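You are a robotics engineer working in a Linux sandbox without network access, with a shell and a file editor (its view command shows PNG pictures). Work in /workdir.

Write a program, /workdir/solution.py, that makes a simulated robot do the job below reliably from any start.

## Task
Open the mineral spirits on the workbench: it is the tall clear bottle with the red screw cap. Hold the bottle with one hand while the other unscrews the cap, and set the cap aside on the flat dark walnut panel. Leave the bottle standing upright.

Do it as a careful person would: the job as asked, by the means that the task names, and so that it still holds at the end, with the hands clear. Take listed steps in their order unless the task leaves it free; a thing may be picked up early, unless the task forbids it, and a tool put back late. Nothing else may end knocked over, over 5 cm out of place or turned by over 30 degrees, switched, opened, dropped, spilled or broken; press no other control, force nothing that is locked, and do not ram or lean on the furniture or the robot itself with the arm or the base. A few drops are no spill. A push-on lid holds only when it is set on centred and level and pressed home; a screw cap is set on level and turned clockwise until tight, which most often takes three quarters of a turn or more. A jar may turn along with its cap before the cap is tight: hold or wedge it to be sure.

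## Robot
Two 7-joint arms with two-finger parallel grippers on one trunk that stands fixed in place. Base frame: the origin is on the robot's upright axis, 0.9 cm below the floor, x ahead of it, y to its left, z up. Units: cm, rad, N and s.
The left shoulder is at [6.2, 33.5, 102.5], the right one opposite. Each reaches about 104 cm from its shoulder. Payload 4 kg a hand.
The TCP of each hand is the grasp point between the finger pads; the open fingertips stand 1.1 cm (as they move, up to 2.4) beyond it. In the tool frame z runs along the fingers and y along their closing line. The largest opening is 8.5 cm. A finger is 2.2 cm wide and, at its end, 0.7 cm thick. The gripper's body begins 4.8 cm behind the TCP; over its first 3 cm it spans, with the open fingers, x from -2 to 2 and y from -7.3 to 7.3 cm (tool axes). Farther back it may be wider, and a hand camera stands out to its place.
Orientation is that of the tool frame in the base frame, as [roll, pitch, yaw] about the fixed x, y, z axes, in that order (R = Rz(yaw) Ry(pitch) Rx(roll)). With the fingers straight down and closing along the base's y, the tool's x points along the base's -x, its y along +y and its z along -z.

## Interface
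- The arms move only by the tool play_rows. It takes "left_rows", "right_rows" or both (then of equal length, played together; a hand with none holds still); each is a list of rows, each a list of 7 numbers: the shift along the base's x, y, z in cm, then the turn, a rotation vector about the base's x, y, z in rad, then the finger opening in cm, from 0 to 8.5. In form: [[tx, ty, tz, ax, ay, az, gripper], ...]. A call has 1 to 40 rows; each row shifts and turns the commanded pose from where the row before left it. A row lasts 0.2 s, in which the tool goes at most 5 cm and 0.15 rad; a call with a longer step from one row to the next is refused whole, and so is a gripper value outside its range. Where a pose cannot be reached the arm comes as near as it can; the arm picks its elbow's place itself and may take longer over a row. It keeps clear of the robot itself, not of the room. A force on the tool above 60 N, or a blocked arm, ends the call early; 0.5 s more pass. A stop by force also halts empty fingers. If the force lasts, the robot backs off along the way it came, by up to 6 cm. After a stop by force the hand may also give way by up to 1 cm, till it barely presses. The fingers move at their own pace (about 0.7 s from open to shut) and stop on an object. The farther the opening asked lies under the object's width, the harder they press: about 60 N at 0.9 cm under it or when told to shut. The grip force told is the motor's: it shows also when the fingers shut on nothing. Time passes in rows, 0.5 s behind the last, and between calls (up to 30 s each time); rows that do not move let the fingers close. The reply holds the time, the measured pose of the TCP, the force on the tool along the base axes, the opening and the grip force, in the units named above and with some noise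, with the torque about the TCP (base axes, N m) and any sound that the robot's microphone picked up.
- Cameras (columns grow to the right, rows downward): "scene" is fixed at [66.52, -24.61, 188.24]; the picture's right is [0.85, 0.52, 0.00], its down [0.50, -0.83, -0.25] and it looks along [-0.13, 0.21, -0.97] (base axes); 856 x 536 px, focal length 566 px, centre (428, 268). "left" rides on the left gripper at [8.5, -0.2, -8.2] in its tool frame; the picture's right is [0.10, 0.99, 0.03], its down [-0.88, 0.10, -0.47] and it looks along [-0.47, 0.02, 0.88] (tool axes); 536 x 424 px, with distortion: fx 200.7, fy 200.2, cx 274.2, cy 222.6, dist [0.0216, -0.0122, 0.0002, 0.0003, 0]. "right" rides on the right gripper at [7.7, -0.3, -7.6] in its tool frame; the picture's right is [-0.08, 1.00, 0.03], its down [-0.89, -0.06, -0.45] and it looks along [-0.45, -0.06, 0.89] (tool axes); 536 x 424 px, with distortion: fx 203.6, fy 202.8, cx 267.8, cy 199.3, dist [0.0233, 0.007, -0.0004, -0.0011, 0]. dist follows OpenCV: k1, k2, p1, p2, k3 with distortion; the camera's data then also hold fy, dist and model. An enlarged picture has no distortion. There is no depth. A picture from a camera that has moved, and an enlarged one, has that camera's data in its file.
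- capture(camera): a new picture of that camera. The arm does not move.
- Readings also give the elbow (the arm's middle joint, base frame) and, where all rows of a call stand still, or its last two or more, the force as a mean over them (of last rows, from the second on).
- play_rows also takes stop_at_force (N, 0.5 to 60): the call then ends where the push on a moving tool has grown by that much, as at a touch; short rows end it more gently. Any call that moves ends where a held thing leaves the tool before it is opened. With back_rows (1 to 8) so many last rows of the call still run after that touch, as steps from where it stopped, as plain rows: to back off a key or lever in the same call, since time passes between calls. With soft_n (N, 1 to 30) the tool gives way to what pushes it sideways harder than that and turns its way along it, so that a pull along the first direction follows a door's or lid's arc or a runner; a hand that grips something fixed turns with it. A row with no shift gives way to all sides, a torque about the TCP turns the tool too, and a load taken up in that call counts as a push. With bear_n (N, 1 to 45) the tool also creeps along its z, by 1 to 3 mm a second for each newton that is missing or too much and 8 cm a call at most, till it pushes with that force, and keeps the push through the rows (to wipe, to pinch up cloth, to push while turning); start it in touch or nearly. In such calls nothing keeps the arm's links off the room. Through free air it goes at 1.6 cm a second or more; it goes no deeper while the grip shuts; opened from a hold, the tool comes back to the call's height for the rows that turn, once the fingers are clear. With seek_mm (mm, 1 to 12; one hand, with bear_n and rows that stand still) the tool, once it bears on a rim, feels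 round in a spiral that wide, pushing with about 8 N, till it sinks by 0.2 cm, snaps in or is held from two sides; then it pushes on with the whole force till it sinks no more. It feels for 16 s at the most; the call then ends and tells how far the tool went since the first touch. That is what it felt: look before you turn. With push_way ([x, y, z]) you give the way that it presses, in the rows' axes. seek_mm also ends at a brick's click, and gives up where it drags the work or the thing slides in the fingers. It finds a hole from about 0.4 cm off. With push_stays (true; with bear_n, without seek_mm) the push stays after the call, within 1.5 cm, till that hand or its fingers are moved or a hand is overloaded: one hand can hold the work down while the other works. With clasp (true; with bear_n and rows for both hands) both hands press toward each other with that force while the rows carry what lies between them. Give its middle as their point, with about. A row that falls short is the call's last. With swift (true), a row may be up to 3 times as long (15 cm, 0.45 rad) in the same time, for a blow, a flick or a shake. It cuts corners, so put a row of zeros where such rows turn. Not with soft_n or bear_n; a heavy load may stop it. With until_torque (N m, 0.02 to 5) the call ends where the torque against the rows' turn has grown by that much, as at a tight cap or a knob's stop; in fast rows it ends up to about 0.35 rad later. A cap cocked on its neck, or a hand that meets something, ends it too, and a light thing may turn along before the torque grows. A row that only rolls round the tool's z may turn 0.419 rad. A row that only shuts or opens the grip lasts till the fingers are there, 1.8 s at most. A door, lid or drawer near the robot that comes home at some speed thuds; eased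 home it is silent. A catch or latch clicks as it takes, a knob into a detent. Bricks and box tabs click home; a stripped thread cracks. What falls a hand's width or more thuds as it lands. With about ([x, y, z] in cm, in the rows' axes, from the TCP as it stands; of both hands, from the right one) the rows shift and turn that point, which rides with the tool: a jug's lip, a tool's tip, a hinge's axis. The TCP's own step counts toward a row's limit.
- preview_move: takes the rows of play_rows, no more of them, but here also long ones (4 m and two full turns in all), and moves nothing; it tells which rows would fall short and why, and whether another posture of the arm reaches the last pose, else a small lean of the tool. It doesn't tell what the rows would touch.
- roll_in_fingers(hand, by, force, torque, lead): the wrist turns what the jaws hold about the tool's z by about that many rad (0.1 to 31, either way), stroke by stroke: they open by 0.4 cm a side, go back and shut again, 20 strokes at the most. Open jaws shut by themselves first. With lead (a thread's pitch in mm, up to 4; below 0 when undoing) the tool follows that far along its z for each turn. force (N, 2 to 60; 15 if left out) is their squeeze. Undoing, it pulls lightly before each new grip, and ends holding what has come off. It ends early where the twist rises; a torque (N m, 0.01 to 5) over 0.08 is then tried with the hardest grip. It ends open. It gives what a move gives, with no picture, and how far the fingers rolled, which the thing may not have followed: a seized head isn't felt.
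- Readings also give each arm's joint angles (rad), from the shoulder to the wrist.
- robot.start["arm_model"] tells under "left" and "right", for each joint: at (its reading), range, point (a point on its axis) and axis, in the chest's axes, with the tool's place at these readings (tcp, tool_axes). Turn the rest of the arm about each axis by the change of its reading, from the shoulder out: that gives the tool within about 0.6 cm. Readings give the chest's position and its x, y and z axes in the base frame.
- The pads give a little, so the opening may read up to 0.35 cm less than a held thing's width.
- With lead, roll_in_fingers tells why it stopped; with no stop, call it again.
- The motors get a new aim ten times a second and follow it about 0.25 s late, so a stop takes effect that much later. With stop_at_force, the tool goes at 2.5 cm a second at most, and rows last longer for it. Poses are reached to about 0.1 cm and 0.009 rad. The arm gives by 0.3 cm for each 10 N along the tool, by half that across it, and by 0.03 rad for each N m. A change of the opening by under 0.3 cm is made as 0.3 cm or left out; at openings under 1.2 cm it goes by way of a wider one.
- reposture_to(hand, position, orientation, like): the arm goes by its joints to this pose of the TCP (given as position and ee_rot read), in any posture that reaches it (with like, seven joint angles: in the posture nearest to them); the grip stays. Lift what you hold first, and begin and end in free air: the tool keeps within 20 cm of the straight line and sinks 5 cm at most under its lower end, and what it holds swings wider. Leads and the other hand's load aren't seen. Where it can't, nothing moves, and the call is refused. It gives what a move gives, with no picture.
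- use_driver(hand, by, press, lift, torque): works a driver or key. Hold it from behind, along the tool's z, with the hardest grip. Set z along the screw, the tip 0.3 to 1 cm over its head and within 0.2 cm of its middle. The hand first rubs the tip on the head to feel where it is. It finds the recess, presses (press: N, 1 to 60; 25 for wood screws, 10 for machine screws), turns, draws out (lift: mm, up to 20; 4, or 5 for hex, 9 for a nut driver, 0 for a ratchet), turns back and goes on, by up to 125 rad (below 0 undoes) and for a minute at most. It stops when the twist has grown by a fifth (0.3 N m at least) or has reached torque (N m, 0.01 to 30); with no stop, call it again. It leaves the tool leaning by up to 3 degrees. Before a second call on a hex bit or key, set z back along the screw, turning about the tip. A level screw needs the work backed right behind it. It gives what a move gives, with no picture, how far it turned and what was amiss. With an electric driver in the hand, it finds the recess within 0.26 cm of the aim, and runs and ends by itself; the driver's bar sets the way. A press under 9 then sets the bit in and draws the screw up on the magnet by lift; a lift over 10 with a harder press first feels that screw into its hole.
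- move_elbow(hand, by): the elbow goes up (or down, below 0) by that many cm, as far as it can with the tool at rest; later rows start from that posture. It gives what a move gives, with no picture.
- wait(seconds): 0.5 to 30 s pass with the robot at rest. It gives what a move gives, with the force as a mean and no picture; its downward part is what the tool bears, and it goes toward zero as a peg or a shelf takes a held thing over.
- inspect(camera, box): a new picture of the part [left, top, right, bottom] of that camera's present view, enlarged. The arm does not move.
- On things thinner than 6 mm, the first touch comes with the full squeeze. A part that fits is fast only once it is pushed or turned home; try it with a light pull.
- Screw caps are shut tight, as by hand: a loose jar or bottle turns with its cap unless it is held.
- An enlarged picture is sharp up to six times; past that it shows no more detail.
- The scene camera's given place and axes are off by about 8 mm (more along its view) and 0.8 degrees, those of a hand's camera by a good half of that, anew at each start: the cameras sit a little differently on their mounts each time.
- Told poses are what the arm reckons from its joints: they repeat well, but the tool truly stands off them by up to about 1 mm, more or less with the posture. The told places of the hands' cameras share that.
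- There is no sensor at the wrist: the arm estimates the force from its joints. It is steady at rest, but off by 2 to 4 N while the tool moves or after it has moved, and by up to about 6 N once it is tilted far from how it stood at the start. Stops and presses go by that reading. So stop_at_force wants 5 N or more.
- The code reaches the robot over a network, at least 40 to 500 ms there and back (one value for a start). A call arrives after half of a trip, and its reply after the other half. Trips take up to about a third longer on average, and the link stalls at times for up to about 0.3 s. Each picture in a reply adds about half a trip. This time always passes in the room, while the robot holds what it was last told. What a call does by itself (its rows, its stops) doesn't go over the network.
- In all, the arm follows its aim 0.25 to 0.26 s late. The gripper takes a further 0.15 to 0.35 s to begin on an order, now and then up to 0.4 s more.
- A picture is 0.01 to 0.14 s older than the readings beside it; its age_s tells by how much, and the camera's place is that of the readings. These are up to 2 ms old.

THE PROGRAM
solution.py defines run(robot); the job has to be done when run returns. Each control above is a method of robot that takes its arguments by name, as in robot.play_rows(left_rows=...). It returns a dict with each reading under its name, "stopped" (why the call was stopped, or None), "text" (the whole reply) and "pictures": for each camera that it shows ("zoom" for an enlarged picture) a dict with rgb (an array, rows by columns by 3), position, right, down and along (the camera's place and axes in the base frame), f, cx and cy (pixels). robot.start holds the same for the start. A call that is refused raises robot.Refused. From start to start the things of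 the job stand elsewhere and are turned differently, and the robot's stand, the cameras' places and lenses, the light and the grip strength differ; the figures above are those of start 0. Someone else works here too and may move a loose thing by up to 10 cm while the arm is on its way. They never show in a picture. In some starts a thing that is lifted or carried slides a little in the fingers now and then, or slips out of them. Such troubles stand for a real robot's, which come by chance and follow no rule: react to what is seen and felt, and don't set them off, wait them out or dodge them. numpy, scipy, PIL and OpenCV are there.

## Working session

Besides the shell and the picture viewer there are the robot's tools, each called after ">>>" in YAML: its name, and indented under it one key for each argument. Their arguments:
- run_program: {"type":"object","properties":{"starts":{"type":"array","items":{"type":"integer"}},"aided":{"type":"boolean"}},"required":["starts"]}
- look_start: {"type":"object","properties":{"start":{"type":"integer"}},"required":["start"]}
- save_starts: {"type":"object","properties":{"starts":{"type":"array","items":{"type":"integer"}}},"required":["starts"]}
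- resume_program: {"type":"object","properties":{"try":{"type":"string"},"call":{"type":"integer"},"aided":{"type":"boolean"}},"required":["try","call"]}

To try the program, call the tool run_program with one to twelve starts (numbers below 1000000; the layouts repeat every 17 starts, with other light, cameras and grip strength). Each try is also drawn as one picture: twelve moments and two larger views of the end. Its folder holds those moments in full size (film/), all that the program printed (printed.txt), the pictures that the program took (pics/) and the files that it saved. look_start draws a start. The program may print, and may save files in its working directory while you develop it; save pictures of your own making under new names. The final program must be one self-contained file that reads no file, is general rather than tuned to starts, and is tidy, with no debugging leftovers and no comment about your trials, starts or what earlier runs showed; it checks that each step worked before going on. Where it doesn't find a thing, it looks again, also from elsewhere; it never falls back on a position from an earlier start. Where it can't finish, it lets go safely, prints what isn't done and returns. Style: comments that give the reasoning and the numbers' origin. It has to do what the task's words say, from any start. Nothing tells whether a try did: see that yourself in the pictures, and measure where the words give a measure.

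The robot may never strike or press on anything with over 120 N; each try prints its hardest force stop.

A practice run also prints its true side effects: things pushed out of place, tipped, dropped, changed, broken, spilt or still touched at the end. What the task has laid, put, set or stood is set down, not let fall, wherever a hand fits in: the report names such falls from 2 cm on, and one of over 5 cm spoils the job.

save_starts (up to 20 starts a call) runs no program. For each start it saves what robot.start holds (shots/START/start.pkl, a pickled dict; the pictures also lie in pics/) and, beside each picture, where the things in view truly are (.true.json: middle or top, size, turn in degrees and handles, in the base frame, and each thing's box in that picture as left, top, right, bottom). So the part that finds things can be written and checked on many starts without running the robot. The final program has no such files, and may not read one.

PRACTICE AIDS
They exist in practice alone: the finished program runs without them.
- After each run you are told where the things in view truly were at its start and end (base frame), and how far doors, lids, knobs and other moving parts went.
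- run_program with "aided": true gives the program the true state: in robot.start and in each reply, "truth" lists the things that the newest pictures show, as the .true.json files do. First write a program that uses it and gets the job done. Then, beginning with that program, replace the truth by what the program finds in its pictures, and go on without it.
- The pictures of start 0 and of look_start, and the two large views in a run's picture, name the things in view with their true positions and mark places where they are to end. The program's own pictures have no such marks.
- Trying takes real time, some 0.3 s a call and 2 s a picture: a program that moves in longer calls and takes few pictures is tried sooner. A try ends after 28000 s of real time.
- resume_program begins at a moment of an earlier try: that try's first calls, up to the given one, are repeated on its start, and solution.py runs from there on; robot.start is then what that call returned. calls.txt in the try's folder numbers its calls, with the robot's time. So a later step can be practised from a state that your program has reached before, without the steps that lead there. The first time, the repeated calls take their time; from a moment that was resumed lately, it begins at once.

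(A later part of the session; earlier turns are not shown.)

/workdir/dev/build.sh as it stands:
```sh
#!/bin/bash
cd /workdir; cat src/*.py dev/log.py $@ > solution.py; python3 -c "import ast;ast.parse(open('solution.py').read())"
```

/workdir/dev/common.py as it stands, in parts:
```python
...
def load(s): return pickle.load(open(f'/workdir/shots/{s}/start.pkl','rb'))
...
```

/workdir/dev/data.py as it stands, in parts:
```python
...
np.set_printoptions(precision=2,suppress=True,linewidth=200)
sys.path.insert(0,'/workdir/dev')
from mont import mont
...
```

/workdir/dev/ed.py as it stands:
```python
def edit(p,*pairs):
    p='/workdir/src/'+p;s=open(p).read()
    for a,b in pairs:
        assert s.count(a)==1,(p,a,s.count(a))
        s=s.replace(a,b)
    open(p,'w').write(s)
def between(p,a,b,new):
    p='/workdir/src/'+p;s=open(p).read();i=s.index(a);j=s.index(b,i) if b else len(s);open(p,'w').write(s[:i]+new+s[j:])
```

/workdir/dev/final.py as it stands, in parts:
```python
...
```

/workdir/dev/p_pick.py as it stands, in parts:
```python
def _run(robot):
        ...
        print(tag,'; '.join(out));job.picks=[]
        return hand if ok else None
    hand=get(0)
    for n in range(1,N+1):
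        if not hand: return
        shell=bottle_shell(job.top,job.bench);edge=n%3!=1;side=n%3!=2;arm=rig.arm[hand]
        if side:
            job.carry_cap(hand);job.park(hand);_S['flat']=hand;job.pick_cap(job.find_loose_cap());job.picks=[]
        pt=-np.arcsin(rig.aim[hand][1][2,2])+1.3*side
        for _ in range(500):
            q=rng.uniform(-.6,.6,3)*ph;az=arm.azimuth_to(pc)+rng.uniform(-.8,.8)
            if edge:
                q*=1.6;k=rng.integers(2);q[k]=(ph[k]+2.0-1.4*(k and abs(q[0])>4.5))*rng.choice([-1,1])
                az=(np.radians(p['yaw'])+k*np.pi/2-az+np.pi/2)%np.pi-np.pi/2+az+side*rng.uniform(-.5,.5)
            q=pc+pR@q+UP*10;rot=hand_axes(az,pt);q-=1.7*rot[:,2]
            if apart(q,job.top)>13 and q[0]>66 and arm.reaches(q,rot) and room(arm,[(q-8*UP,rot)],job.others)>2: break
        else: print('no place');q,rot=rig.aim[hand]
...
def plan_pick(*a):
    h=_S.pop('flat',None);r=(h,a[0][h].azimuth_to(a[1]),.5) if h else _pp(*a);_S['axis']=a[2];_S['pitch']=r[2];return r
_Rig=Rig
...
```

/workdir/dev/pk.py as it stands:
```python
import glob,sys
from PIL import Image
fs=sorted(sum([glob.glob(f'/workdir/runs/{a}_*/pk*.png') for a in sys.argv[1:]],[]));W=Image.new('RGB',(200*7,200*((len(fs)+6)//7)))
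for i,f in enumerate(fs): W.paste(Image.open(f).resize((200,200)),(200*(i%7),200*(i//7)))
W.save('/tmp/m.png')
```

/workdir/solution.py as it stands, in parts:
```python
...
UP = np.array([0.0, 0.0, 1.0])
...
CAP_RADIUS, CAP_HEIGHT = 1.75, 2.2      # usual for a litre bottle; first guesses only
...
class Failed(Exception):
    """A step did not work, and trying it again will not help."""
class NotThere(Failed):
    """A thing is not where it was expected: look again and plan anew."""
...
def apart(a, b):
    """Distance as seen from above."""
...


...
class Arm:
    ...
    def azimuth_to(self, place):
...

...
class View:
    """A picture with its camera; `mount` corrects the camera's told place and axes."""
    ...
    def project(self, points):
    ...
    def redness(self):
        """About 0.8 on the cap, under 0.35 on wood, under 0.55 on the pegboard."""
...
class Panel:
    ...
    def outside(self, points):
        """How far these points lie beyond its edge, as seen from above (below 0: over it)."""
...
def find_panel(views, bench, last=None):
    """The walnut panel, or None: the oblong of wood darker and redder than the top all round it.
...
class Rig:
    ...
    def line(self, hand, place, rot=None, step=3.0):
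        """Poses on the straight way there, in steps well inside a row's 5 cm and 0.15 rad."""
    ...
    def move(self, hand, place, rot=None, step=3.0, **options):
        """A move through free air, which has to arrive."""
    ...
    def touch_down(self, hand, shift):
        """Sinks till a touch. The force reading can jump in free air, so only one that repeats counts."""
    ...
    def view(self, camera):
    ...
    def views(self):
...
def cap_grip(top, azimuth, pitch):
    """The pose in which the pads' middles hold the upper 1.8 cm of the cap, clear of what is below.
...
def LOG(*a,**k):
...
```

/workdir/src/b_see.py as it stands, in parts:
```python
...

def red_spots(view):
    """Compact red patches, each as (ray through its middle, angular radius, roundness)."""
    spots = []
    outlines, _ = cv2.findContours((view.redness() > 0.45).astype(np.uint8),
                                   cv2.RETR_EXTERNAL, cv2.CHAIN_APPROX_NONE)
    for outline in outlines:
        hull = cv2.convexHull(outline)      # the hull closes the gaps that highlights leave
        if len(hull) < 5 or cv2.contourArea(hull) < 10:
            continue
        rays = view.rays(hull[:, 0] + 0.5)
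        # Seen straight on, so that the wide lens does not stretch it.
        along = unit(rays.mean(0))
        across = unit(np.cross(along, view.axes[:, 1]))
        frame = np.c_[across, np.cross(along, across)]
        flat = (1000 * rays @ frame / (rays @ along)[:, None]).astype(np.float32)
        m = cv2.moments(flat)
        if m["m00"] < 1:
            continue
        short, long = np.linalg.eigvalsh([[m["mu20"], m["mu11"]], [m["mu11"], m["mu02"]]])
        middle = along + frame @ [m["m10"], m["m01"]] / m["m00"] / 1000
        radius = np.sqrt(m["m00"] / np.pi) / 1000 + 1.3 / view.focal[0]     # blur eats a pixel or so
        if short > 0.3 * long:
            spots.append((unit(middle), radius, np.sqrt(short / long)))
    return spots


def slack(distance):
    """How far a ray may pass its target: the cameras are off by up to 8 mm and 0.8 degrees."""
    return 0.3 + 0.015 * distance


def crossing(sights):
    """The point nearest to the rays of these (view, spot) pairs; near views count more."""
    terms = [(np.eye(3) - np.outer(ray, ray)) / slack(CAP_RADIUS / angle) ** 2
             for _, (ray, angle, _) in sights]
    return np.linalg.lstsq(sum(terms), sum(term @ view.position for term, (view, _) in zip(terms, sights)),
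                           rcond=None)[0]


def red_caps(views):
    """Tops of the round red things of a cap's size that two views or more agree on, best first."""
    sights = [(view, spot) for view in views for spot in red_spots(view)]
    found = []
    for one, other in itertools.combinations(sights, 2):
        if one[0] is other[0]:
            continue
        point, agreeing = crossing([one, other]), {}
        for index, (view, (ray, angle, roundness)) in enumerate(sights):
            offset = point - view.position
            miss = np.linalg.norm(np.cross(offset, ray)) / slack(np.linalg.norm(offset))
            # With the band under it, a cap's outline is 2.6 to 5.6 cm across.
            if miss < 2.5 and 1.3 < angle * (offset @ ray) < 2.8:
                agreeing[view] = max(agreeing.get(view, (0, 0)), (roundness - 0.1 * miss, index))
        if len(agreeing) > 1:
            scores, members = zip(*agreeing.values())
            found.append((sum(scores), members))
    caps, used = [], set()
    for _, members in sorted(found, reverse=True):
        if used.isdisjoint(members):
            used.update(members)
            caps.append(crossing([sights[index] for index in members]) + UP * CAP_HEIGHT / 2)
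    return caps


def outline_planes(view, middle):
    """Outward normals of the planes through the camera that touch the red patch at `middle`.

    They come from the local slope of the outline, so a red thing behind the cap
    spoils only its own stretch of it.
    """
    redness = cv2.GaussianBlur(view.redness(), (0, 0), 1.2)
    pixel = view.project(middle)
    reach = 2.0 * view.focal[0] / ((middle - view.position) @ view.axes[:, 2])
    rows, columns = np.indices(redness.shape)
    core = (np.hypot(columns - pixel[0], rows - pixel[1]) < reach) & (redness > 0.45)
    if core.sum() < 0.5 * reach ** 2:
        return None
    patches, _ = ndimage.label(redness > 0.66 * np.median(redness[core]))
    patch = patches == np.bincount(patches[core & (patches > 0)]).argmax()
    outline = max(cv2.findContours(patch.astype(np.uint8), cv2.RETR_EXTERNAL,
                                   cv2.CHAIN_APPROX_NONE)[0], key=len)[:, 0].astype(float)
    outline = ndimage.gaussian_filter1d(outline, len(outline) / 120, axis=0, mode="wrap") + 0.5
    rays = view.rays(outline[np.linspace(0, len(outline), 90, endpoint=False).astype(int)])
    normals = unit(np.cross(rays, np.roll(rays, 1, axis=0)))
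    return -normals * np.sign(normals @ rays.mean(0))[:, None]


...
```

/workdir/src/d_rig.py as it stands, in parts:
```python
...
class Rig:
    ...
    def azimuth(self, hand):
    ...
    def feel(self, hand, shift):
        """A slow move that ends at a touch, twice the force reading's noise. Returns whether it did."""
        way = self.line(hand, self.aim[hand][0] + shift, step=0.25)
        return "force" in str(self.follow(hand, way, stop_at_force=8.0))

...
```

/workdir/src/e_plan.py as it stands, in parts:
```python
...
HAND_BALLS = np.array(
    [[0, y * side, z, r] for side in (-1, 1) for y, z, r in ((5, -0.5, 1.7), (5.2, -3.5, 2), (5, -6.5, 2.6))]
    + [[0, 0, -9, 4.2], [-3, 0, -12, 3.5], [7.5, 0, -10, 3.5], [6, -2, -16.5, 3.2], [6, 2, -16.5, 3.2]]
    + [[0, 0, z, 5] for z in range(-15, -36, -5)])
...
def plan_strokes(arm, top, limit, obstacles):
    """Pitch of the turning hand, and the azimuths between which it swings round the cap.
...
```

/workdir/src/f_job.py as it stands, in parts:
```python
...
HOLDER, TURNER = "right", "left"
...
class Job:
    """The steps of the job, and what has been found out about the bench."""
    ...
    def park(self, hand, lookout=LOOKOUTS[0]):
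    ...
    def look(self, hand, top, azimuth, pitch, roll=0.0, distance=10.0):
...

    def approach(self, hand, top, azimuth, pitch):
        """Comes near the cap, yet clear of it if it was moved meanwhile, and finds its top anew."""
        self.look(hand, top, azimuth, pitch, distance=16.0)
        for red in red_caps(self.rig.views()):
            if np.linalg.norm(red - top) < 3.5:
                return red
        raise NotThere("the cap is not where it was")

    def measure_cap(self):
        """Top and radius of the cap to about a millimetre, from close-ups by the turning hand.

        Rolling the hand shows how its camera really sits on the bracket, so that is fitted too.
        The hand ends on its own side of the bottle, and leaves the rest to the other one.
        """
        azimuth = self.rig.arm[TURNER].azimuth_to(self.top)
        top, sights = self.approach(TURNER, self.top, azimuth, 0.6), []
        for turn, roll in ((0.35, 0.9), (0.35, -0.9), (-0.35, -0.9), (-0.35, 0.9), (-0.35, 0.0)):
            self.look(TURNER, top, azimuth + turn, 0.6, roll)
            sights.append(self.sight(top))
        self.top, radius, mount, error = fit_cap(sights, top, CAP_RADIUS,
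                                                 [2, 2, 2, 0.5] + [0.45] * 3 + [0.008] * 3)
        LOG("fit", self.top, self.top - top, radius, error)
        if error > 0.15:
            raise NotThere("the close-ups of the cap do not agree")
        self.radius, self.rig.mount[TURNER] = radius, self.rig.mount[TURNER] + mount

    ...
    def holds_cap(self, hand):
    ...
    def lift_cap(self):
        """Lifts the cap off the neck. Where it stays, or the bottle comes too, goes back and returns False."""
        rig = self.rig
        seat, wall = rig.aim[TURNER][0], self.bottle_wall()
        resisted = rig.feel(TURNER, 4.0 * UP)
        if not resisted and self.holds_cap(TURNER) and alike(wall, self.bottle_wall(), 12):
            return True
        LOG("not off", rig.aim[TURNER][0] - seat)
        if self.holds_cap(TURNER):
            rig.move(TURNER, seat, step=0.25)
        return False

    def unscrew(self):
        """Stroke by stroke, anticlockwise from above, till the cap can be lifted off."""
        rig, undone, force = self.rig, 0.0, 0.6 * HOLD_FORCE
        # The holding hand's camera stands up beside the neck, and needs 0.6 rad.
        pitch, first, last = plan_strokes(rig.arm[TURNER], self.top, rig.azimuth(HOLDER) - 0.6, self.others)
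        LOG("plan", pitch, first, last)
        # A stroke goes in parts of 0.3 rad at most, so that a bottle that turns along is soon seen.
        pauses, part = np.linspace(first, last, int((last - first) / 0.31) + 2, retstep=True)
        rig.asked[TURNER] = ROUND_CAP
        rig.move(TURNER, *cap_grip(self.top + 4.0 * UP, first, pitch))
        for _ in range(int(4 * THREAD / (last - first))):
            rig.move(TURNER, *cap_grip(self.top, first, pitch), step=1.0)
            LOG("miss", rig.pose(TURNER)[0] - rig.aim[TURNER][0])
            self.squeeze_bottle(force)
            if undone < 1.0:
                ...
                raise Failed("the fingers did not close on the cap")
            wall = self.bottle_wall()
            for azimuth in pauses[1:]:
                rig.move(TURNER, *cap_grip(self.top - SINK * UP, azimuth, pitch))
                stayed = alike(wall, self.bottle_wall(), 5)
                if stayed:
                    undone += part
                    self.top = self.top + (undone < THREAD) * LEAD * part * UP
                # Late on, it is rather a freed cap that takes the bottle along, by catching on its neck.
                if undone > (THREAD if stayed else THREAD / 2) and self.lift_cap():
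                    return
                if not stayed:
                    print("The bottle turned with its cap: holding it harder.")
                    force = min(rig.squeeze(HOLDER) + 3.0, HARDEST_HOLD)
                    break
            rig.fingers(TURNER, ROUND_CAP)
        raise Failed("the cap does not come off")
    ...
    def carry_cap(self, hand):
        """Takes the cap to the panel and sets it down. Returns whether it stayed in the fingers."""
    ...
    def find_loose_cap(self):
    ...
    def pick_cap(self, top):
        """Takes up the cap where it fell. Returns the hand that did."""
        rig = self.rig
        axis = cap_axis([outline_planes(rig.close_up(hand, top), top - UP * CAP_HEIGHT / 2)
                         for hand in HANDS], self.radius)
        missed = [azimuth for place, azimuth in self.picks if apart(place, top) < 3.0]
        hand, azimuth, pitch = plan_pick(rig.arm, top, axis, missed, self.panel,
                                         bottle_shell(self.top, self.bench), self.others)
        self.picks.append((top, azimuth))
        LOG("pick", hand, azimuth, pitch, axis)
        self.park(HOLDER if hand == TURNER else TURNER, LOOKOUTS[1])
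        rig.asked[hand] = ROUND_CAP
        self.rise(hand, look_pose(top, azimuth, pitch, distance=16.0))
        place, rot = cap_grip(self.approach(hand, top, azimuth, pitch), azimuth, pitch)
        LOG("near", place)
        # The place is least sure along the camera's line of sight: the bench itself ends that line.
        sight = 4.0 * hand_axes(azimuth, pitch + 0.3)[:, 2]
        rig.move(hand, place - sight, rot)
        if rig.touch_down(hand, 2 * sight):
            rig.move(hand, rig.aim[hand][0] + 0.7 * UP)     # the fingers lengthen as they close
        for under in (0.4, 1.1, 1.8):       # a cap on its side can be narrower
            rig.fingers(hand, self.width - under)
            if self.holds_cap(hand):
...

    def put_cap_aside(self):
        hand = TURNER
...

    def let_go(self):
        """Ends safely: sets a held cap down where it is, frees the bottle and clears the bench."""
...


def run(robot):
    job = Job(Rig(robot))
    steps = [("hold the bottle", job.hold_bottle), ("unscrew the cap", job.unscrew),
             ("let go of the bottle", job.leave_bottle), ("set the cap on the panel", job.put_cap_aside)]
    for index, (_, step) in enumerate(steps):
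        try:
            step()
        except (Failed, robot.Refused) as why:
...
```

View /tmp/m.png

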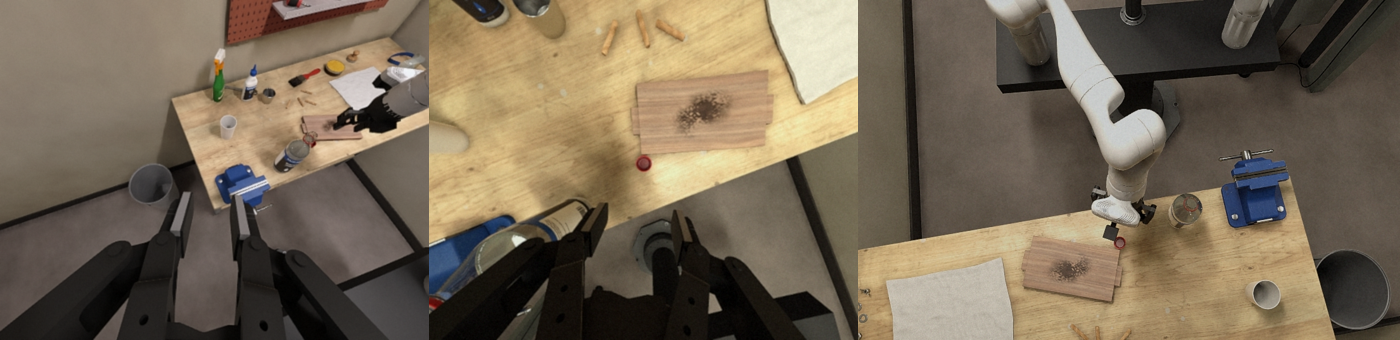

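```bash
cd /workdir; cat > /tmp/e.py <<'EOF'
import sys; sys.path.insert(0,'/workdir/dev')
from ed import *
edit('b_see.py',('def outline_planes(','''def cap_in_line(view, top):
    """The point nearest to `top` where this one view sees a cap's top, and the line of sight."""
    offset = top - UP * CAP_HEIGHT / 2 - view.position
    for ray, angle, _ in sorted(red_spots(view), key=lambda spot: -spot[0] @ offset):
        shift = ray * (offset @ ray) - offset
        if np.linalg.norm(shift) < 3.5 and cap_sized(angle * (offset @ ray)):
            return top + shift, ray
    raise NotThere("the cap is not where it was")


def outline_planes('''),
('''            # With the band under it, a cap's outline is 2.6 to 5.6 cm across.
            if miss < 2.5 and 1.3 < angle * (offset @ ray) < 2.8:
''','''            if miss < 2.5 and cap_sized(angle * (offset @ ray)):
'''),
('def slack(','''def cap_sized(radius):
    """From a small cap on its side to a large one with the band under it."""
    return 1.3 < radius < 2.8


def slack('''))
between('f_job.py','        place, rot = cap_grip(self.approach(','        for under in','''        self.look(hand, top, azimuth, pitch, distance=16.0)
        top, sight = cap_in_line(rig.view(hand), top)
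        place, rot = cap_grip(top, azimuth, pitch)
        LOG("near", place)
        # The place is sure only to 4 cm along the line of sight: the bench itself ends that line.
        rig.move(hand, place - 4.0 * sight, rot)
        if rig.touch_down(hand, 8.0 * sight):
            rig.move(hand, rig.aim[hand][0] + 0.7 * UP)     # the fingers lengthen as they close
''')
between('f_job.py','    def approach(','    def measure_cap(','''    def approach(self, azimuth):
        """Comes near the cap, yet clear of it if it was moved meanwhile, and finds its top anew."""
        self.look(TURNER, self.top, azimuth, 0.6, distance=16.0)
        for red in red_caps(self.rig.views()):
            if np.linalg.norm(red - self.top) < 3.5:
                return red
        raise NotThere("the cap is not where it was")

''')
edit('f_job.py',('self.approach(TURNER, self.top, azimuth, 0.6)','self.approach(azimuth)'))
s=open('/workdir/dev/p_pick.py').read()
s=s.replace('+1.3*side','+1.28*side').replace('azimuth_to(a[1]),.5)','azimuth_to(a[1]),.36)')
open('/workdir/dev/p_pick.py','w').write(s)
EOF
python3 /tmp/e.py; dev/build.sh dev/p_pick.py; echo "SEED=1;N=10" >> solution.py
```

```text
(no output)
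```

>>> resume_program:
  try: "070_start1700"
  call: 123
  aided: true

```text
start 1700: the program crashed; ended at 283 s after 39 calls; force stops 0; side effects: none; picture: runs/076_start1700/film.png
truly, at the start (base frame, cm): mineral spirits middle [64.7, 6.3, 94.5], turned -117.0 degrees; walnut back panel middle [75.7, -23.6, 84.1], turned -14.0 degrees; lid middle [64.7, 6.3, 105.3], turned -33.0 degrees; vice screw bar middle [50.5, 25.6, 87.5], turned to 0.0 degrees (shut 0.0, open 200.0); vice jaw middle [57.5, 26.2, 89.8], slid to 0.0 (shut 0.0, open 7.5)
truly, at the end (base frame, cm): mineral spirits middle [64.7, 6.3, 94.5], turned -115.0 degrees; walnut back panel middle [75.7, -23.6, 84.1], turned -14.0 degrees; lid middle [75.1, -23.0, 86.0], turned -62.0 degrees; dowel pin middle [91.7, -22.7, 83.7], turned 136.0 degrees; dowel pin middle [93.5, -18.0, 83.7], turned 91.0 degrees; dowel pin middle [94.1, -11.7, 83.7], turned 46.0 degrees
truly, parts that move: vice screw bar turns from 0 (shut) to 200 (open) degrees: 0 at the start, 0 to 0 on the way, 0 at the end; vice jaw slides from 0 (shut) to 75 (open) mm: 0 at the start, 0 to 0 on the way, 0 at the end
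0 t? out-5.1 r p1.3 ok
Traceback (most recent call last):
  File "solution.py", line 1099, in run
    _run(_Proxy(robot))
    ~~~~^^^^^^^^^^^^^^^
  File "solution.py", line 1130, in _run
    job.carry_cap(hand);job.park(hand);_S['flat']=hand;job.pick_cap(job.find_loose_cap());job.picks=[]
                                                       ~~~~~~~~~~~~^^^^^^^^^^^^^^^^^^^^^^
  File "solution.py", line 1009, in pick_cap
    self.look(hand, top, azimuth, pitch, distance=16.0)
    ~~~~~~~~~^^^^^^^^^^^^^^^^^^^^^^^^^^^^^^^^^^^^^^^^^^
  File "solution.py", line 793, in look
    self.rig.move(hand, *pose)
    ~~~~~~~~~~~~~^^^^^^^^^^^^^
  File "solution.py", line 501, in move
    raise Failed(f"the {hand} hand did not get there: {why}")
<run_path>.Failed: the right hand did not get there: out of reach
```

```bash
cd /workdir; d=$(ls runs | tail -1); python3 dev/pk.py ${d%%_*}
```

```text
(no output)
```

View /tmp/m.png

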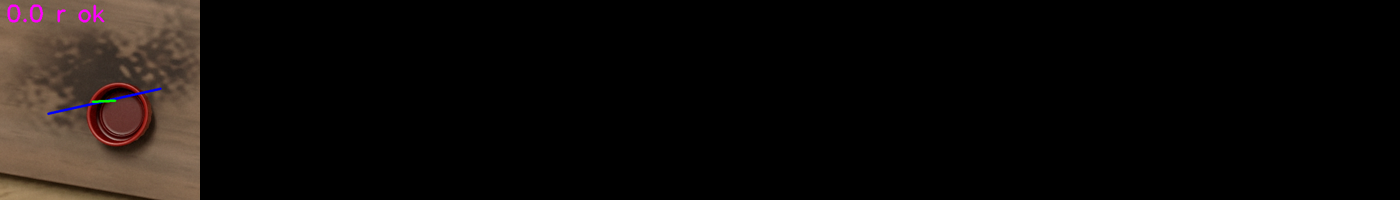

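```bash
cd /workdir; cat > /tmp/e.py <<'EOF'
import sys; sys.path.insert(0,'/workdir/dev')
from ed import *
between('f_job.py','    def put_cap_aside(','    def let_go(','''    def lay_cap(self, hand):
        """Sets the cap on the panel if this hand has it. Returns None if it lies well, else its top."""
        laid = self.holds_cap(hand) and self.carry_cap(hand)
        self.park(hand)
        top = self.find_loose_cap()
        LOG("edge", self.panel.outside(top))
        return None if laid and self.panel.outside(top) < -self.radius else top

    def put_cap_aside(self):
        self.panel = find_panel(self.rig.views(), self.bench, self.panel) or self.panel
        hand, tries = TURNER, 6
        while (top := self.lay_cap(hand)) is not None:
            if not tries:
                raise Failed("the cap could not be taken up and set down anew")
            print("The cap is not set down on the panel yet: taking it up again.")
            tries -= 1
            try:
                hand = self.pick_cap(top)
            except Failed as why:       # the next try comes from another side
                print(f"That failed, as {why}.")

''')
s=open('/workdir/dev/p_pick.py').read()
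s+='''_lk=Job.look
Job.look=lambda s,h,t,a,p,roll=0.,distance=10.:_lk(s,h,t,a,max(p,.6),roll,distance)
'''
open('/workdir/dev/p_pick.py','w').write(s)
EOF
python3 /tmp/e.py; dev/build.sh dev/p_pick.py; echo "SEED=1;N=10" >> solution.py
```

```text
(no output)
```

>>> resume_program:
  try: "070_start1700"
  call: 123
  aided: true

```text
start 1700: the program ran to its end; ended at 1226 s after 436 calls; force stops 0; side effects: none; picture: runs/077_start1700/film.png
truly, at the start (base frame, cm): mineral spirits middle [64.7, 6.3, 94.5], turned -117.0 degrees; walnut back panel middle [75.7, -23.6, 84.1], turned -14.0 degrees; lid middle [64.7, 6.3, 105.3], turned -33.0 degrees; vice screw bar middle [50.5, 25.6, 87.5], turned to 0.0 degrees (shut 0.0, open 200.0); vice jaw middle [57.5, 26.2, 89.8], slid to 0.0 (shut 0.0, open 7.5)
truly, at the end (base frame, cm): mineral spirits middle [64.7, 6.3, 94.5], turned -115.0 degrees; walnut back panel middle [80.8, -20.4, 84.1], turned -16.0 degrees; lid middle [79.7, -20.0, 86.0], turned 106.0 degrees; dowel pin middle [91.7, -22.7, 83.7], turned 136.0 degrees; dowel pin middle [93.5, -18.0, 83.7], turned 91.0 degrees; dowel pin middle [94.1, -11.7, 83.7], turned 46.0 degrees; dowel pin middle [98.6, -24.0, 83.7], turned 141.0 degrees; dowel tin middle [99.9, -2.4, 85.5], turned -34.0 degrees; left workbench drawer middle [76.7, 0.5, 71.8], slid to 0.0 (shut 0.0, open 36.0); paint brush middle [108.0, -28.2, 83.9], turned 105.0 degrees; glue bottle middle [103.8, 6.6, 91.6], turned -86.0 degrees; shop rag middle [88.2, -54.7, 83.4], its own corners [[74.6, -72.2, 83.6], [104.6, -68.3, 83.5], [101.3, -38.3, 83.5], [71.3, -42.1, 83.5]], 100% lying open; stubby screwdriver middle [111.7, -9.8, 113.6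], turned -125.0 degrees; tin of paste wax middle [108.5, -45.3, 84.5], turned 25.0 degrees; box of wall anchors middle [114.5, -32.5, 114.6], turned -89.0 degrees; brush cup middle [86.0, 23.3, 87.7], turned -43.0 degrees
truly, parts that move: vice screw bar turns from 0 (shut) to 200 (open) degrees: 0 at the start, 0 to 0 on the way, 0 at the end; vice jaw slides from 0 (shut) to 75 (open) mm: 0 at the start, 0 to 0 on the way, 0 at the end; left workbench drawer slides from 0 (shut) to 360 (open) mm: 0 at the start, 0 to 0 on the way, 0 at the end
0 t? out-5.1 r p1.3 ok
1 t? out-0.7 r p1.3 ok
2 t? out1.0 r p1.3 ok
3 t? out1.7 r p1.3 ok
4 t? out4.6 r p1.3 ok
5 t? out1.1 r p1.3 ok
6 t? out5.3 r p1.3 ok
7 t? out0.9 r p1.3 ok
8 t? out5.6 r p1.3 ok
9 t? out8.4 r p1.3 ok
10 t? out3.5 r p1.3 ok
```

```bash
cd /workdir; d=$(ls runs | tail -1); python3 dev/pk.py ${d%%_*}
```

```text
(no output)
```

View /tmp/m.png

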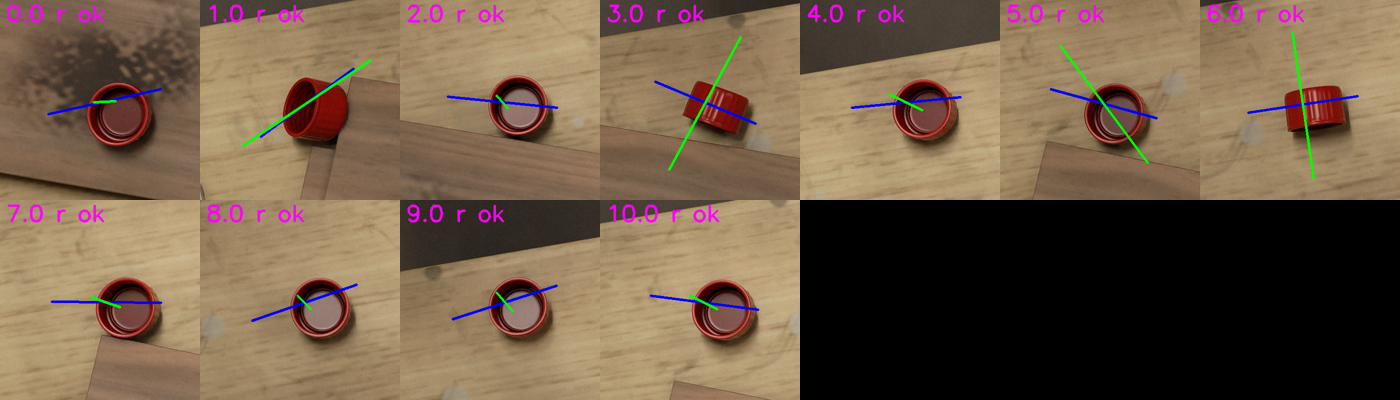

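```bash
cd /workdir; grep "## panel\|## pick\|## touch" runs/077_start1700/log.txt | sed -E 's/## panel [0-9.]+ \[([0-9.]+) ([-0-9.]+) .*/P\1,\2/; s/## pick [a-z]+ ([-0-9.]+) ([0-9.]+).*/\npick\2/; s/## touch /t/' | uniq | tr '\n' ' ' | sed 's/pick/\npick/g' | cut -c1-150
```

```text
P75.00,-23.00  
pick1.30 t87.08 t87.09 t87.73 t87.74 P75.00,-23.00  
pick0.36 t86.61 t87.36 P75.00,-23.50  
pick1.30 t86.75 t86.74 t88.03 t88.01 P75.00,-23.00  
pick1.30 t85.32 t85.49 t87.71 t87.70 P75.00,-23.00  
pick0.36 t86.61 t85.57 P75.00,-23.00  
pick1.30 t87.48 t87.47 P79.00,-20.00  
pick0.36 t87.31 t87.32 P79.50,-20.00  
pick1.30 t85.32 t85.73 P79.00,-20.00  
pick1.30 t85.31 t87.77 t87.78 P79.00,-20.00  
pick0.36 t86.61 t85.59 t85.56 P79.50,-20.00  
pick1.30 P79.00,-20.00  
pick0.36 t86.87 t86.84 t87.33 t87.34 P79.50,-20.00  
pick1.30 t85.33 t85.82 P79.50,-20.00  
pick1.30 t85.32 P79.00,-20.00  
pick0.36 t86.87 t86.78 t85.60 P79.00,-20.00  
pick1.30 t85.32 t85.30 t87.75 P79.00,-20.00  
pick0.36 t87.36 P79.50,-20.00  
pick1.30 t85.33 t87.80 
```

```bash
cd /workdir; n=$(grep -n "## pick" runs/077_start1700/log.txt | sed -n 6p | cut -d: -f1); sed -n "$n,+22p" runs/077_start1700/log.txt | sed -E 's/ min\[[^]]*\] y[-0-9]* t[0-9]*//; s/ q\[[^]]*\]//; s/\|l [^|]*//' | cut -c1-170;  n=$(grep -n "## pick" runs/077_start1700/log.txt | sed -n 11p | cut -d: -f1); sed -n "$n,+16p" runs/077_start1700/log.txt | sed -E 's/ min\[[^]]*\] y[-0-9]* t[0-9]*//; s/ q\[[^]]*\]//; s/\|l [^|]*//' | cut -c1-170
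```

```text
## pick right -0.46 1.30 [-0.86 0.52 0.00]
134 506.9 repo left n0 p[48.02 42.04 133.99] |r F[0 1 -2] Tz-0.21 o4.08/0
135 510.0 play right n10 p[55.77 -19.60 129.04] |r F[0 -1 1] Tz-0.06 o5.77/0
136 512.6 play right n9 p[61.98 -22.69 103.80] |r F[-1 2 1] Tz-0.06 o5.77/0 lid[66.6 -25.0 84.8] y-114 t90
137 0.0 capt right lid[66.6 -25.0 84.8] y-114 t90
## near [66.53 -24.68 89.00]
138 514.7 play right n4 p[66.60 -24.65 93.05] |r F[0 1 1] Tz-0.15 o5.77/0 lid[66.6 -25.0 84.8] y-114 t90
139 522.1 play right n33 p[66.59 -24.70 85.33] |r F[-2 1 5] Tz0.17 o5.80/0 lid[66.6 -25.0 84.8] y-114 t90
140 524.2 play right n1 p[66.71 -24.65 85.70] |r F[-2 0 8] Tz-0.19 o3.20/20 lid[66.7 -24.7 84.8] y-116 t90
141 527.7 play right n11 p[66.60 -24.69 96.06] |r F[-1 1 0] Tz-0.22 o3.20/18 lid[66.6 -24.7 95.2] y-116 t90
142 534.5 play right n30 p[75.01 -22.87 94.90] |r F[-1 1 0] Tz-0.17 o3.20/18 lid[75.0 -22.8 94.1] y-82 t89
## carried None
143 542.4 play right n40 p[75.05 -22.88 87.48] |r F[-2 1 1] Tz-0.03 o3.20/18 lid[75.1 -22.9 86.7] y-82 t89 STOP stopped in row 35 (right hand): the force on the tool chan
## touch 87.48
144 544.1 play right n11 p[75.02 -22.88 87.47] |r F[-3 1 2] Tz-0.03 o3.20/19 lid[75.1 -22.9 86.7] y-82 t90 STOP stopped in row 5 (right hand): the force on the tool chang
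## touch 87.47
145 545.7 play right n1 p[75.05 -22.87 87.47] |r F[-2 1 1] Tz-0.10 o6.47/0 lid[74.9 -21.8 86.6] y-81 t90
146 547.6 play right n5 p[75.02 -22.93 94.86] |r F[-1 2 -2] Tz-0.24 o6.47/0 lid[74.9 -21.8 86.6] y-81 t90
147 551.0 play right n13 p[59.89 -25.16 128.98] |r F[-2 2 0] Tz-0.04 o6.47/0
148 554.7 repo right n0 p[49.96 -24.04 136.01] |r F[0 2 -2] Tz-0.15 o6.47/0
149 557.7 repo left n0 p[49.99 24.04 136.02] |r F[0 2 -2] Tz-0.19 o6.47/0
150 0.0 capt left
151 0.0 capt right
## pick right 0.08 1.30 [1.00 0.10 0.00]
256 799.8 repo left n0 p[48.00 42.03 133.98] |r F[-1 0 -1] Tz-0.14 o4.08/0
257 801.9 play right n6 p[58.42 -19.66 129.02] |r F[-1 1 1] Tz-0.06 o5.77/0
258 804.6 play right n9 p[62.74 -19.36 103.72] |r F[-1 1 0] Tz-0.07 o5.77/0 lid[67.8 -19.2 84.8] y-86 t90
259 0.0 capt right lid[67.8 -19.2 84.8] y-86 t90
## near [67.58 -18.91 88.85]
260 806.7 play right n4 p[67.64 -18.86 92.87] |r F[-2 1 0] Tz-0.07 o5.77/0 lid[67.8 -19.2 84.8] y-86 t90
261 814.2 play right n33 p[67.61 -18.84 85.32] |r F[-2 1 7] Tz0.16 o5.80/1 lid[67.8 -19.2 84.8] y-86 t90
262 816.0 play right n1 p[67.67 -18.60 85.71] |r F[-1 4 9] Tz-0.16 o3.17/19 lid[67.8 -18.6 84.8] y-86 t90
263 819.0 play right n11 p[67.67 -18.92 96.05] |r F[-1 1 -1] Tz-0.18 o3.17/18 lid[67.7 -18.9 95.1] y-85 t90
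264 825.4 play right n30 p[78.98 -20.01 95.12] |r F[-1 1 1] Tz-0.09 o2.83/0 lid[84.6 -19.0 86.0] y-16 t0 STOP stopped in row 29 (right hand): the held thing left the tool
## carried stopped in row 29 (right hand): the held thing left the tool; the commanded pose is now the measured one
265 829.5 play right n13 p[65.57 -22.32 124.51] |r F[0 1 -1] Tz-0.11 o2.83/0 lid[84.6 -19.0 86.0] y-16 t0 TXT right hand out of reach, approached as far as the arm can: r
266 833.8 repo right n0 p[50.02 -24.04 136.02] |r F[1 1 -2] Tz-0.15 o2.83/0
267 836.7 repo left n0 p[49.99 23.99 136.04] |r F[0 1 -2] Tz-0.22 o2.83/0
268 0.0 capt left
269 0.0 capt right
```

```bash
cd /workdir; cat > /tmp/e.py <<'EOF'
import sys; sys.path.insert(0,'/workdir/dev')
from ed import *
edit('f_job.py',('''        # The place is sure only to 4 cm along the line of sight: the bench itself ends that line.
        rig.move(hand, place - 4.0 * sight, rot)
        if rig.touch_down(hand, 8.0 * sight):
''','''        # Along the line of sight the place may be off by 4 cm: the bench itself ends that line.
        rig.move(hand, place - 4.0 * sight, rot)
        if rig.touch_down(hand, 9.5 * sight):
'''))
EOF
python3 /tmp/e.py; dev/build.sh dev/p_pick.py; echo "SEED=2;N=7" >> solution.py; tail -5 runs/070_start1844/calls.txt | tr '\n' ';'; tail -5 runs/070_start1718/calls.txt | tr '\n' ';'
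```

```text
125 172.7 s reposture_to;126 175.4 s reposture_to;127 175.5 s capture;128 175.6 s capture;129 175.7 s capture;119 170.3 s reposture_to;120 173.1 s reposture_to;121 173.1 s capture;122 173.2 s capture;123 173.3 s capture;
```

>>> resume_program:
  try: "070_start1844"
  call: 126
  aided: true

```text
start 1844: the program ran to its end; ended at 797 s after 321 calls; force stops 0; side effects: none; picture: runs/078_start1844/film.png
truly, at the start (base frame, cm): mineral spirits middle [76.0, 7.2, 95.3], turned -170.0 degrees; walnut back panel middle [76.6, -11.9, 84.7], turned 69.0 degrees; vice screw bar middle [55.6, 26.6, 88.2], turned to -0.0 degrees (shut 0.0, open 200.0); vice jaw middle [62.7, 26.8, 90.4], slid to -0.0 (shut 0.0, open 7.6); lid middle [76.0, 7.2, 106.2], turned -102.0 degrees
truly, at the end (base frame, cm): 
truly, parts that move: vice screw bar turns from 0 (shut) to 200 (open) degrees: -0 at the start, -0 to -0 on the way, -0 at the end; vice jaw slides from 0 (shut) to 76 (open) mm: -0 at the start, -0 to -0 on the way, -0 at the end; water spray bottle trigger turns from 0 (shut) to 20 (open) degrees: -0 at the start, -0 to -0 on the way, -0 at the end; left workbench drawer slides from 0 (shut) to 365 (open) mm: 0 at the start, 0 to 0 on the way, 0 at the end
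0 t? out-7.4 r p1.3 ok
1 t? out-4.5 r p1.3 ok
2 t? out1.0 r p1.3 ok
3 t? out4.9 r p1.3 ok
4 t? out-2.0 r p1.3 ok
5 t? out1.2 r p1.3 ok
6 t? out4.9 r p1.3 ok
7 t? out-4.0 r p1.3 ok
```

>>> resume_program:
  try: "070_start1718"
  call: 120
  aided: true

```text
start 1718: the program ran to its end; ended at 800 s after 332 calls; force stops 0; side effects: none; picture: runs/079_start1718/film.png
truly, at the start (base frame, cm): mineral spirits middle [67.7, -2.1, 106.6], turned 0.0 degrees; walnut back panel middle [70.0, -31.7, 94.7], turned 56.0 degrees; vice screw bar middle [50.6, 28.5, 98.6], turned to 0.0 degrees (shut 0.0, open 200.0); vice jaw middle [58.5, 28.0, 101.2], slid to 0.0 (shut 0.0, open 8.5); lid middle [67.7, -2.1, 118.8], turned 0.0 degrees
truly, at the end (base frame, cm): mineral spirits middle [67.7, -2.1, 106.6], turned 3.0 degrees; walnut back panel middle [70.1, -31.9, 94.7], turned 56.0 degrees; lid middle [69.0, -31.0, 96.9], turned 71.0 degrees; dowel pin middle [91.5, -34.7, 94.2], turned 93.0 degrees; dowel pin middle [93.9, -30.1, 94.2], turned 99.0 degrees; dowel pin middle [94.1, -37.1, 94.2], turned 92.0 degrees; dowel pin middle [95.1, -42.9, 94.2], turned 129.0 degrees; glue bottle middle [91.5, -9.7, 103.7], turned -139.0 degrees; dowel tin middle [102.6, -25.0, 96.2], turned -57.0 degrees; vice jaw middle [58.5, 28.0, 101.2], slid to 0.0 (shut 0.0, open 8.5); vice screw bar middle [50.6, 28.5, 98.6], turned to 0.0 degrees (shut 0.0, open 200.0); brush cup middle [74.0, 11.5, 98.9], turned -9.0 degrees; shop rag middle [80.2, -71.6, 94.0], its own corners [[61.9, -88.9, 94.1], [96.4, -89.7, 94.0], [97.8, -55.3, 94.0], [63.3, -54.5, 94.0]], 100% lying open; paint brush middle [109.2, -47.7, 94.6], turned 114.0 degrees
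truly, parts that move: vice screw bar turns from 0 (shut) to 200 (open) degrees: 0 at the start, 0 to 0 on the way, 0 at the end; vice jaw slides from 0 (shut) to 85 (open) mm: 0 at the start, 0 to 0 on the way, 0 at the end; left workbench drawer slides from 0 (shut) to 399 (open) mm: 0 at the start, 0 to 0 on the way, 0 at the end; water spray bottle trigger turns from 0 (shut) to 20 (open) degrees: -0 at the start, -0 to -0 on the way, -0 at the end
0 t0 out-7.8 r p1.3 ok
1 t90 out-7.0 r p1.3 ok
2 t? out0.7 r p1.3 ok
3 t? out4.7 - p1.3 MISS; t? out4.7 r p1.1 ok
4 t180 out-5.5 r p1.3 ok
5 t? out1.4 r p1.3 ok
6 t? out5.6 r p1.1 ok
7 t180 out-3.5 r p1.3 ok
```

```bash
cd /workdir; python3 dev/final.py; cat > /tmp/t.py <<'EOF'
import sys,re,json,glob;sys.path.insert(0,'/workdir')
from solution import *
from PIL import Image
d='/workdir/runs/079_start1718/';L=open(d+'log.txt').read().split('\n')
for i,l in enumerate(L):
    if l.startswith('## loose'): loose=l
    if 'capt right' in l and ' play right' in L[i-1] and not L[i+1].startswith('## near'):
        print(loose,L[i-1][:70],L[i][-50:]);top=np.array(re.findall(r'-?[\d.]+',loose)[:3],float);p=np.array(re.search(r'p\[(.*?)\]',L[i-1])[1].split(),float)
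for f in sorted(glob.glob(d+'pics/*right.json')):
    c=json.load(open(f))
    if np.linalg.norm(np.array(c['position'])-p)<13 and apart(np.array(c['position']),top)<4:
        c['rgb']=np.array(Image.open(f[:-4]+'png').convert('RGB'));v=View(c);o=top-UP*1.1-v.position
        print(f[-14:],[(round(float(np.linalg.norm(np.cross(r,o))),1),round(float(a*(o@r)),2),round(float(q),2)) for r,a,q in red_spots(v)])
EOF
python3 /tmp/t.py
```

```text
1053 lines; longest 111
unused: []
## loose [[64.13 -43.30 96.29]] 137 421.3 play right n6 p[60.00 -44.39 111.77] q[-0.2 0.4 0.1 1.2 -0.2 .7 -2.1 106.6] y3 t0 lid[64.5 -43.3 94.8] y52 t180
295_right.json []
308_right.json [(1.0, 1.82, 0.96)]
```

```bash
cd /workdir; cat > /tmp/t2.py <<'EOF'
import sys,json;sys.path.insert(0,'/workdir')
from solution import *
from PIL import Image
d='/workdir/runs/079_start1718/pics/';T=[]
for n in ('295','308'):
    c=json.load(open(d+n+'_right.json'));c['rgb']=np.array(Image.open(d+n+'_right.png').convert('RGB'));v=View(c);x,y=v.project(np.array([64.5,-43.3,94.8])).astype(int)
    r=v.redness()[y-40:y+40,x-40:x+40];print(np.percentile(r,[50,92,96,100]),c['rgb'][y,x-16:x+17:4].tolist())
    T+=[c['rgb'][y-40:y+40,x-40:x+40],np.dstack([np.clip(r*255,0,255).astype(np.uint8)]*3)]
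Image.fromarray(np.hstack(T)).resize((960,240)).save('/tmp/m.png')
EOF
python3 /tmp/t2.py
```

```text
[0.02678779 0.27907773 0.3932867  0.57869434] [[72, 21, 12], [68, 42, 37], [108, 81, 74], [101, 73, 67], [85, 55, 50], [79, 49, 43], [61, 23, 17], [81, 45, 29], [87, 69, 46]]
[0.00462271 0.41172068 0.46052823 0.61678487] [[160, 61, 41], [127, 51, 38], [142, 67, 53], [145, 72, 59], [139, 74, 58], [126, 69, 57], [94, 36, 26], [226, 169, 136], [254, 232, 187]]
```

View /tmp/m.png

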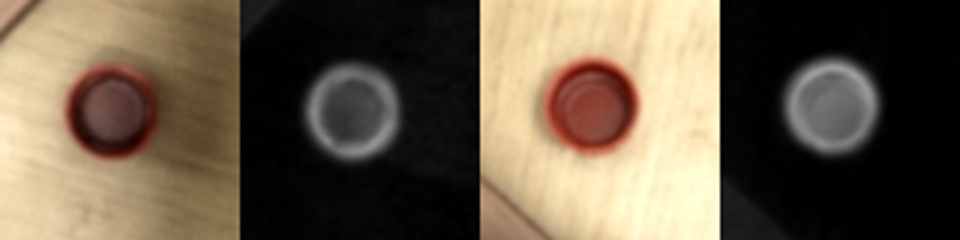

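```bash
cd /workdir; cat > /tmp/e.py <<'EOF'
import sys; sys.path.insert(0,'/workdir/dev')
from ed import *
edit('b_see.py',('def red_spots(view):','def red_spots(view, level=0.45):'),('(view.redness() > 0.45).astype','(view.redness() > level).astype'),
('''    for ray, angle, _ in sorted(red_spots(view), key=''','''    spots = red_spots(view) + red_spots(view, 0.33)     # sheen pales a cap seen straight from above
    for ray, angle, _ in sorted(spots, key='''),
('''    return np.linalg.lstsq(sum(terms), sum(term @ view.position for term, (view, _) in zip(terms, sights)),
                           rcond=None)[0]
''','''    pull = sum(term @ view.position for term, (view, _) in zip(terms, sights))
    return np.linalg.lstsq(sum(terms), pull, rcond=None)[0]
'''))
edit('d_rig.py',('''"""A slow move that ends at a touch, twice the force reading's noise. Returns whether it did."""''','''"""A slow move that ends at a touch (8 N: twice the reading's error). Returns whether it did."""'''),
('''"""A slow move that ends at a touch (8 N: twice the reading's error). Returns whether it did."""''','''"""Moves slowly till a touch (8 N: twice the reading's error). Returns whether one came."""'''))
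edit('e_plan.py',('''    [[0, y * side, z, r] for side in (-1, 1) for y, z, r in''','''    [[0, y * side, z, r] for side in (-1, 1)
     for y, z, r in'''))
edit('f_job.py',('''        pitch, first, last = plan_strokes(rig.arm[TURNER], self.top, rig.azimuth(HOLDER) - 0.6, self.others)
''','''        pitch, first, last = plan_strokes(rig.arm[TURNER], self.top,
                                          rig.azimuth(HOLDER) - 0.6, self.others)
'''),('''"""Lifts the cap off the neck. Where it stays, or the bottle comes too, goes back and returns False."""''','''"""Lifts the cap off. Where it stays, or the bottle comes too, goes back and returns False."""'''),
('''# Late on, it is rather a freed cap that takes the bottle along, by catching on its neck.''','''# Late on, it is rather a freed cap that catches on the neck and turns the bottle.'''),
('''    steps = [("hold the bottle", job.hold_bottle), ("unscrew the cap", job.unscrew),
             ("let go of the bottle", job.leave_bottle), ("set the cap on the panel", job.put_cap_aside)]
''','''    steps = [("hold the bottle", job.hold_bottle),
             ("unscrew the cap", job.unscrew),
             ("let go of the bottle", job.leave_bottle),
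             ("set the cap on the panel", job.put_cap_aside)]
'''))
EOF
python3 /tmp/e.py; python3 dev/final.py; mkdir -p old/src_v6; cp src/*.py old/src_v6/; cp solution.py old/final_v6.py; cat dev/ends.py
```

```text
1058 lines; longest 106
unused: []
import sys,re,glob,os
for d in sorted(glob.glob(f'/workdir/runs/*')):
    if not os.path.exists(d+'/log.txt') or d.split('/')[-1][:3]<sys.argv[1]: continue
    prev=None;out=[]
    for l in open(d+'/log.txt'):
        b=re.search(r'min\[(.*?)\] y(\S+) t(\S+)',l);c=re.search(r'lid\[(.*?)\] y(\S+) t(\S+)',l)
        if b and c:
            cur=((float(c[2])-float(b[2]))%360,float(b[2]),float(c[1].split()[2]),l.split()[0])
            if prev and 225<prev[0]<312 and abs(cur[2]-prev[2])<1 and (cur[0]-prev[0]+cur[1]-prev[1])%360>15 and (cur[0]-prev[0]+cur[1]-prev[1])%360<100:
                out.append(f"#{cur[3]} {prev[0]:.0f}>{cur[0]:.0f} b{(cur[1]-prev[1]+180)%360-180:.0f}")
            prev=cur
    if out: print(d.split('/')[-1],'; '.join(out))
```

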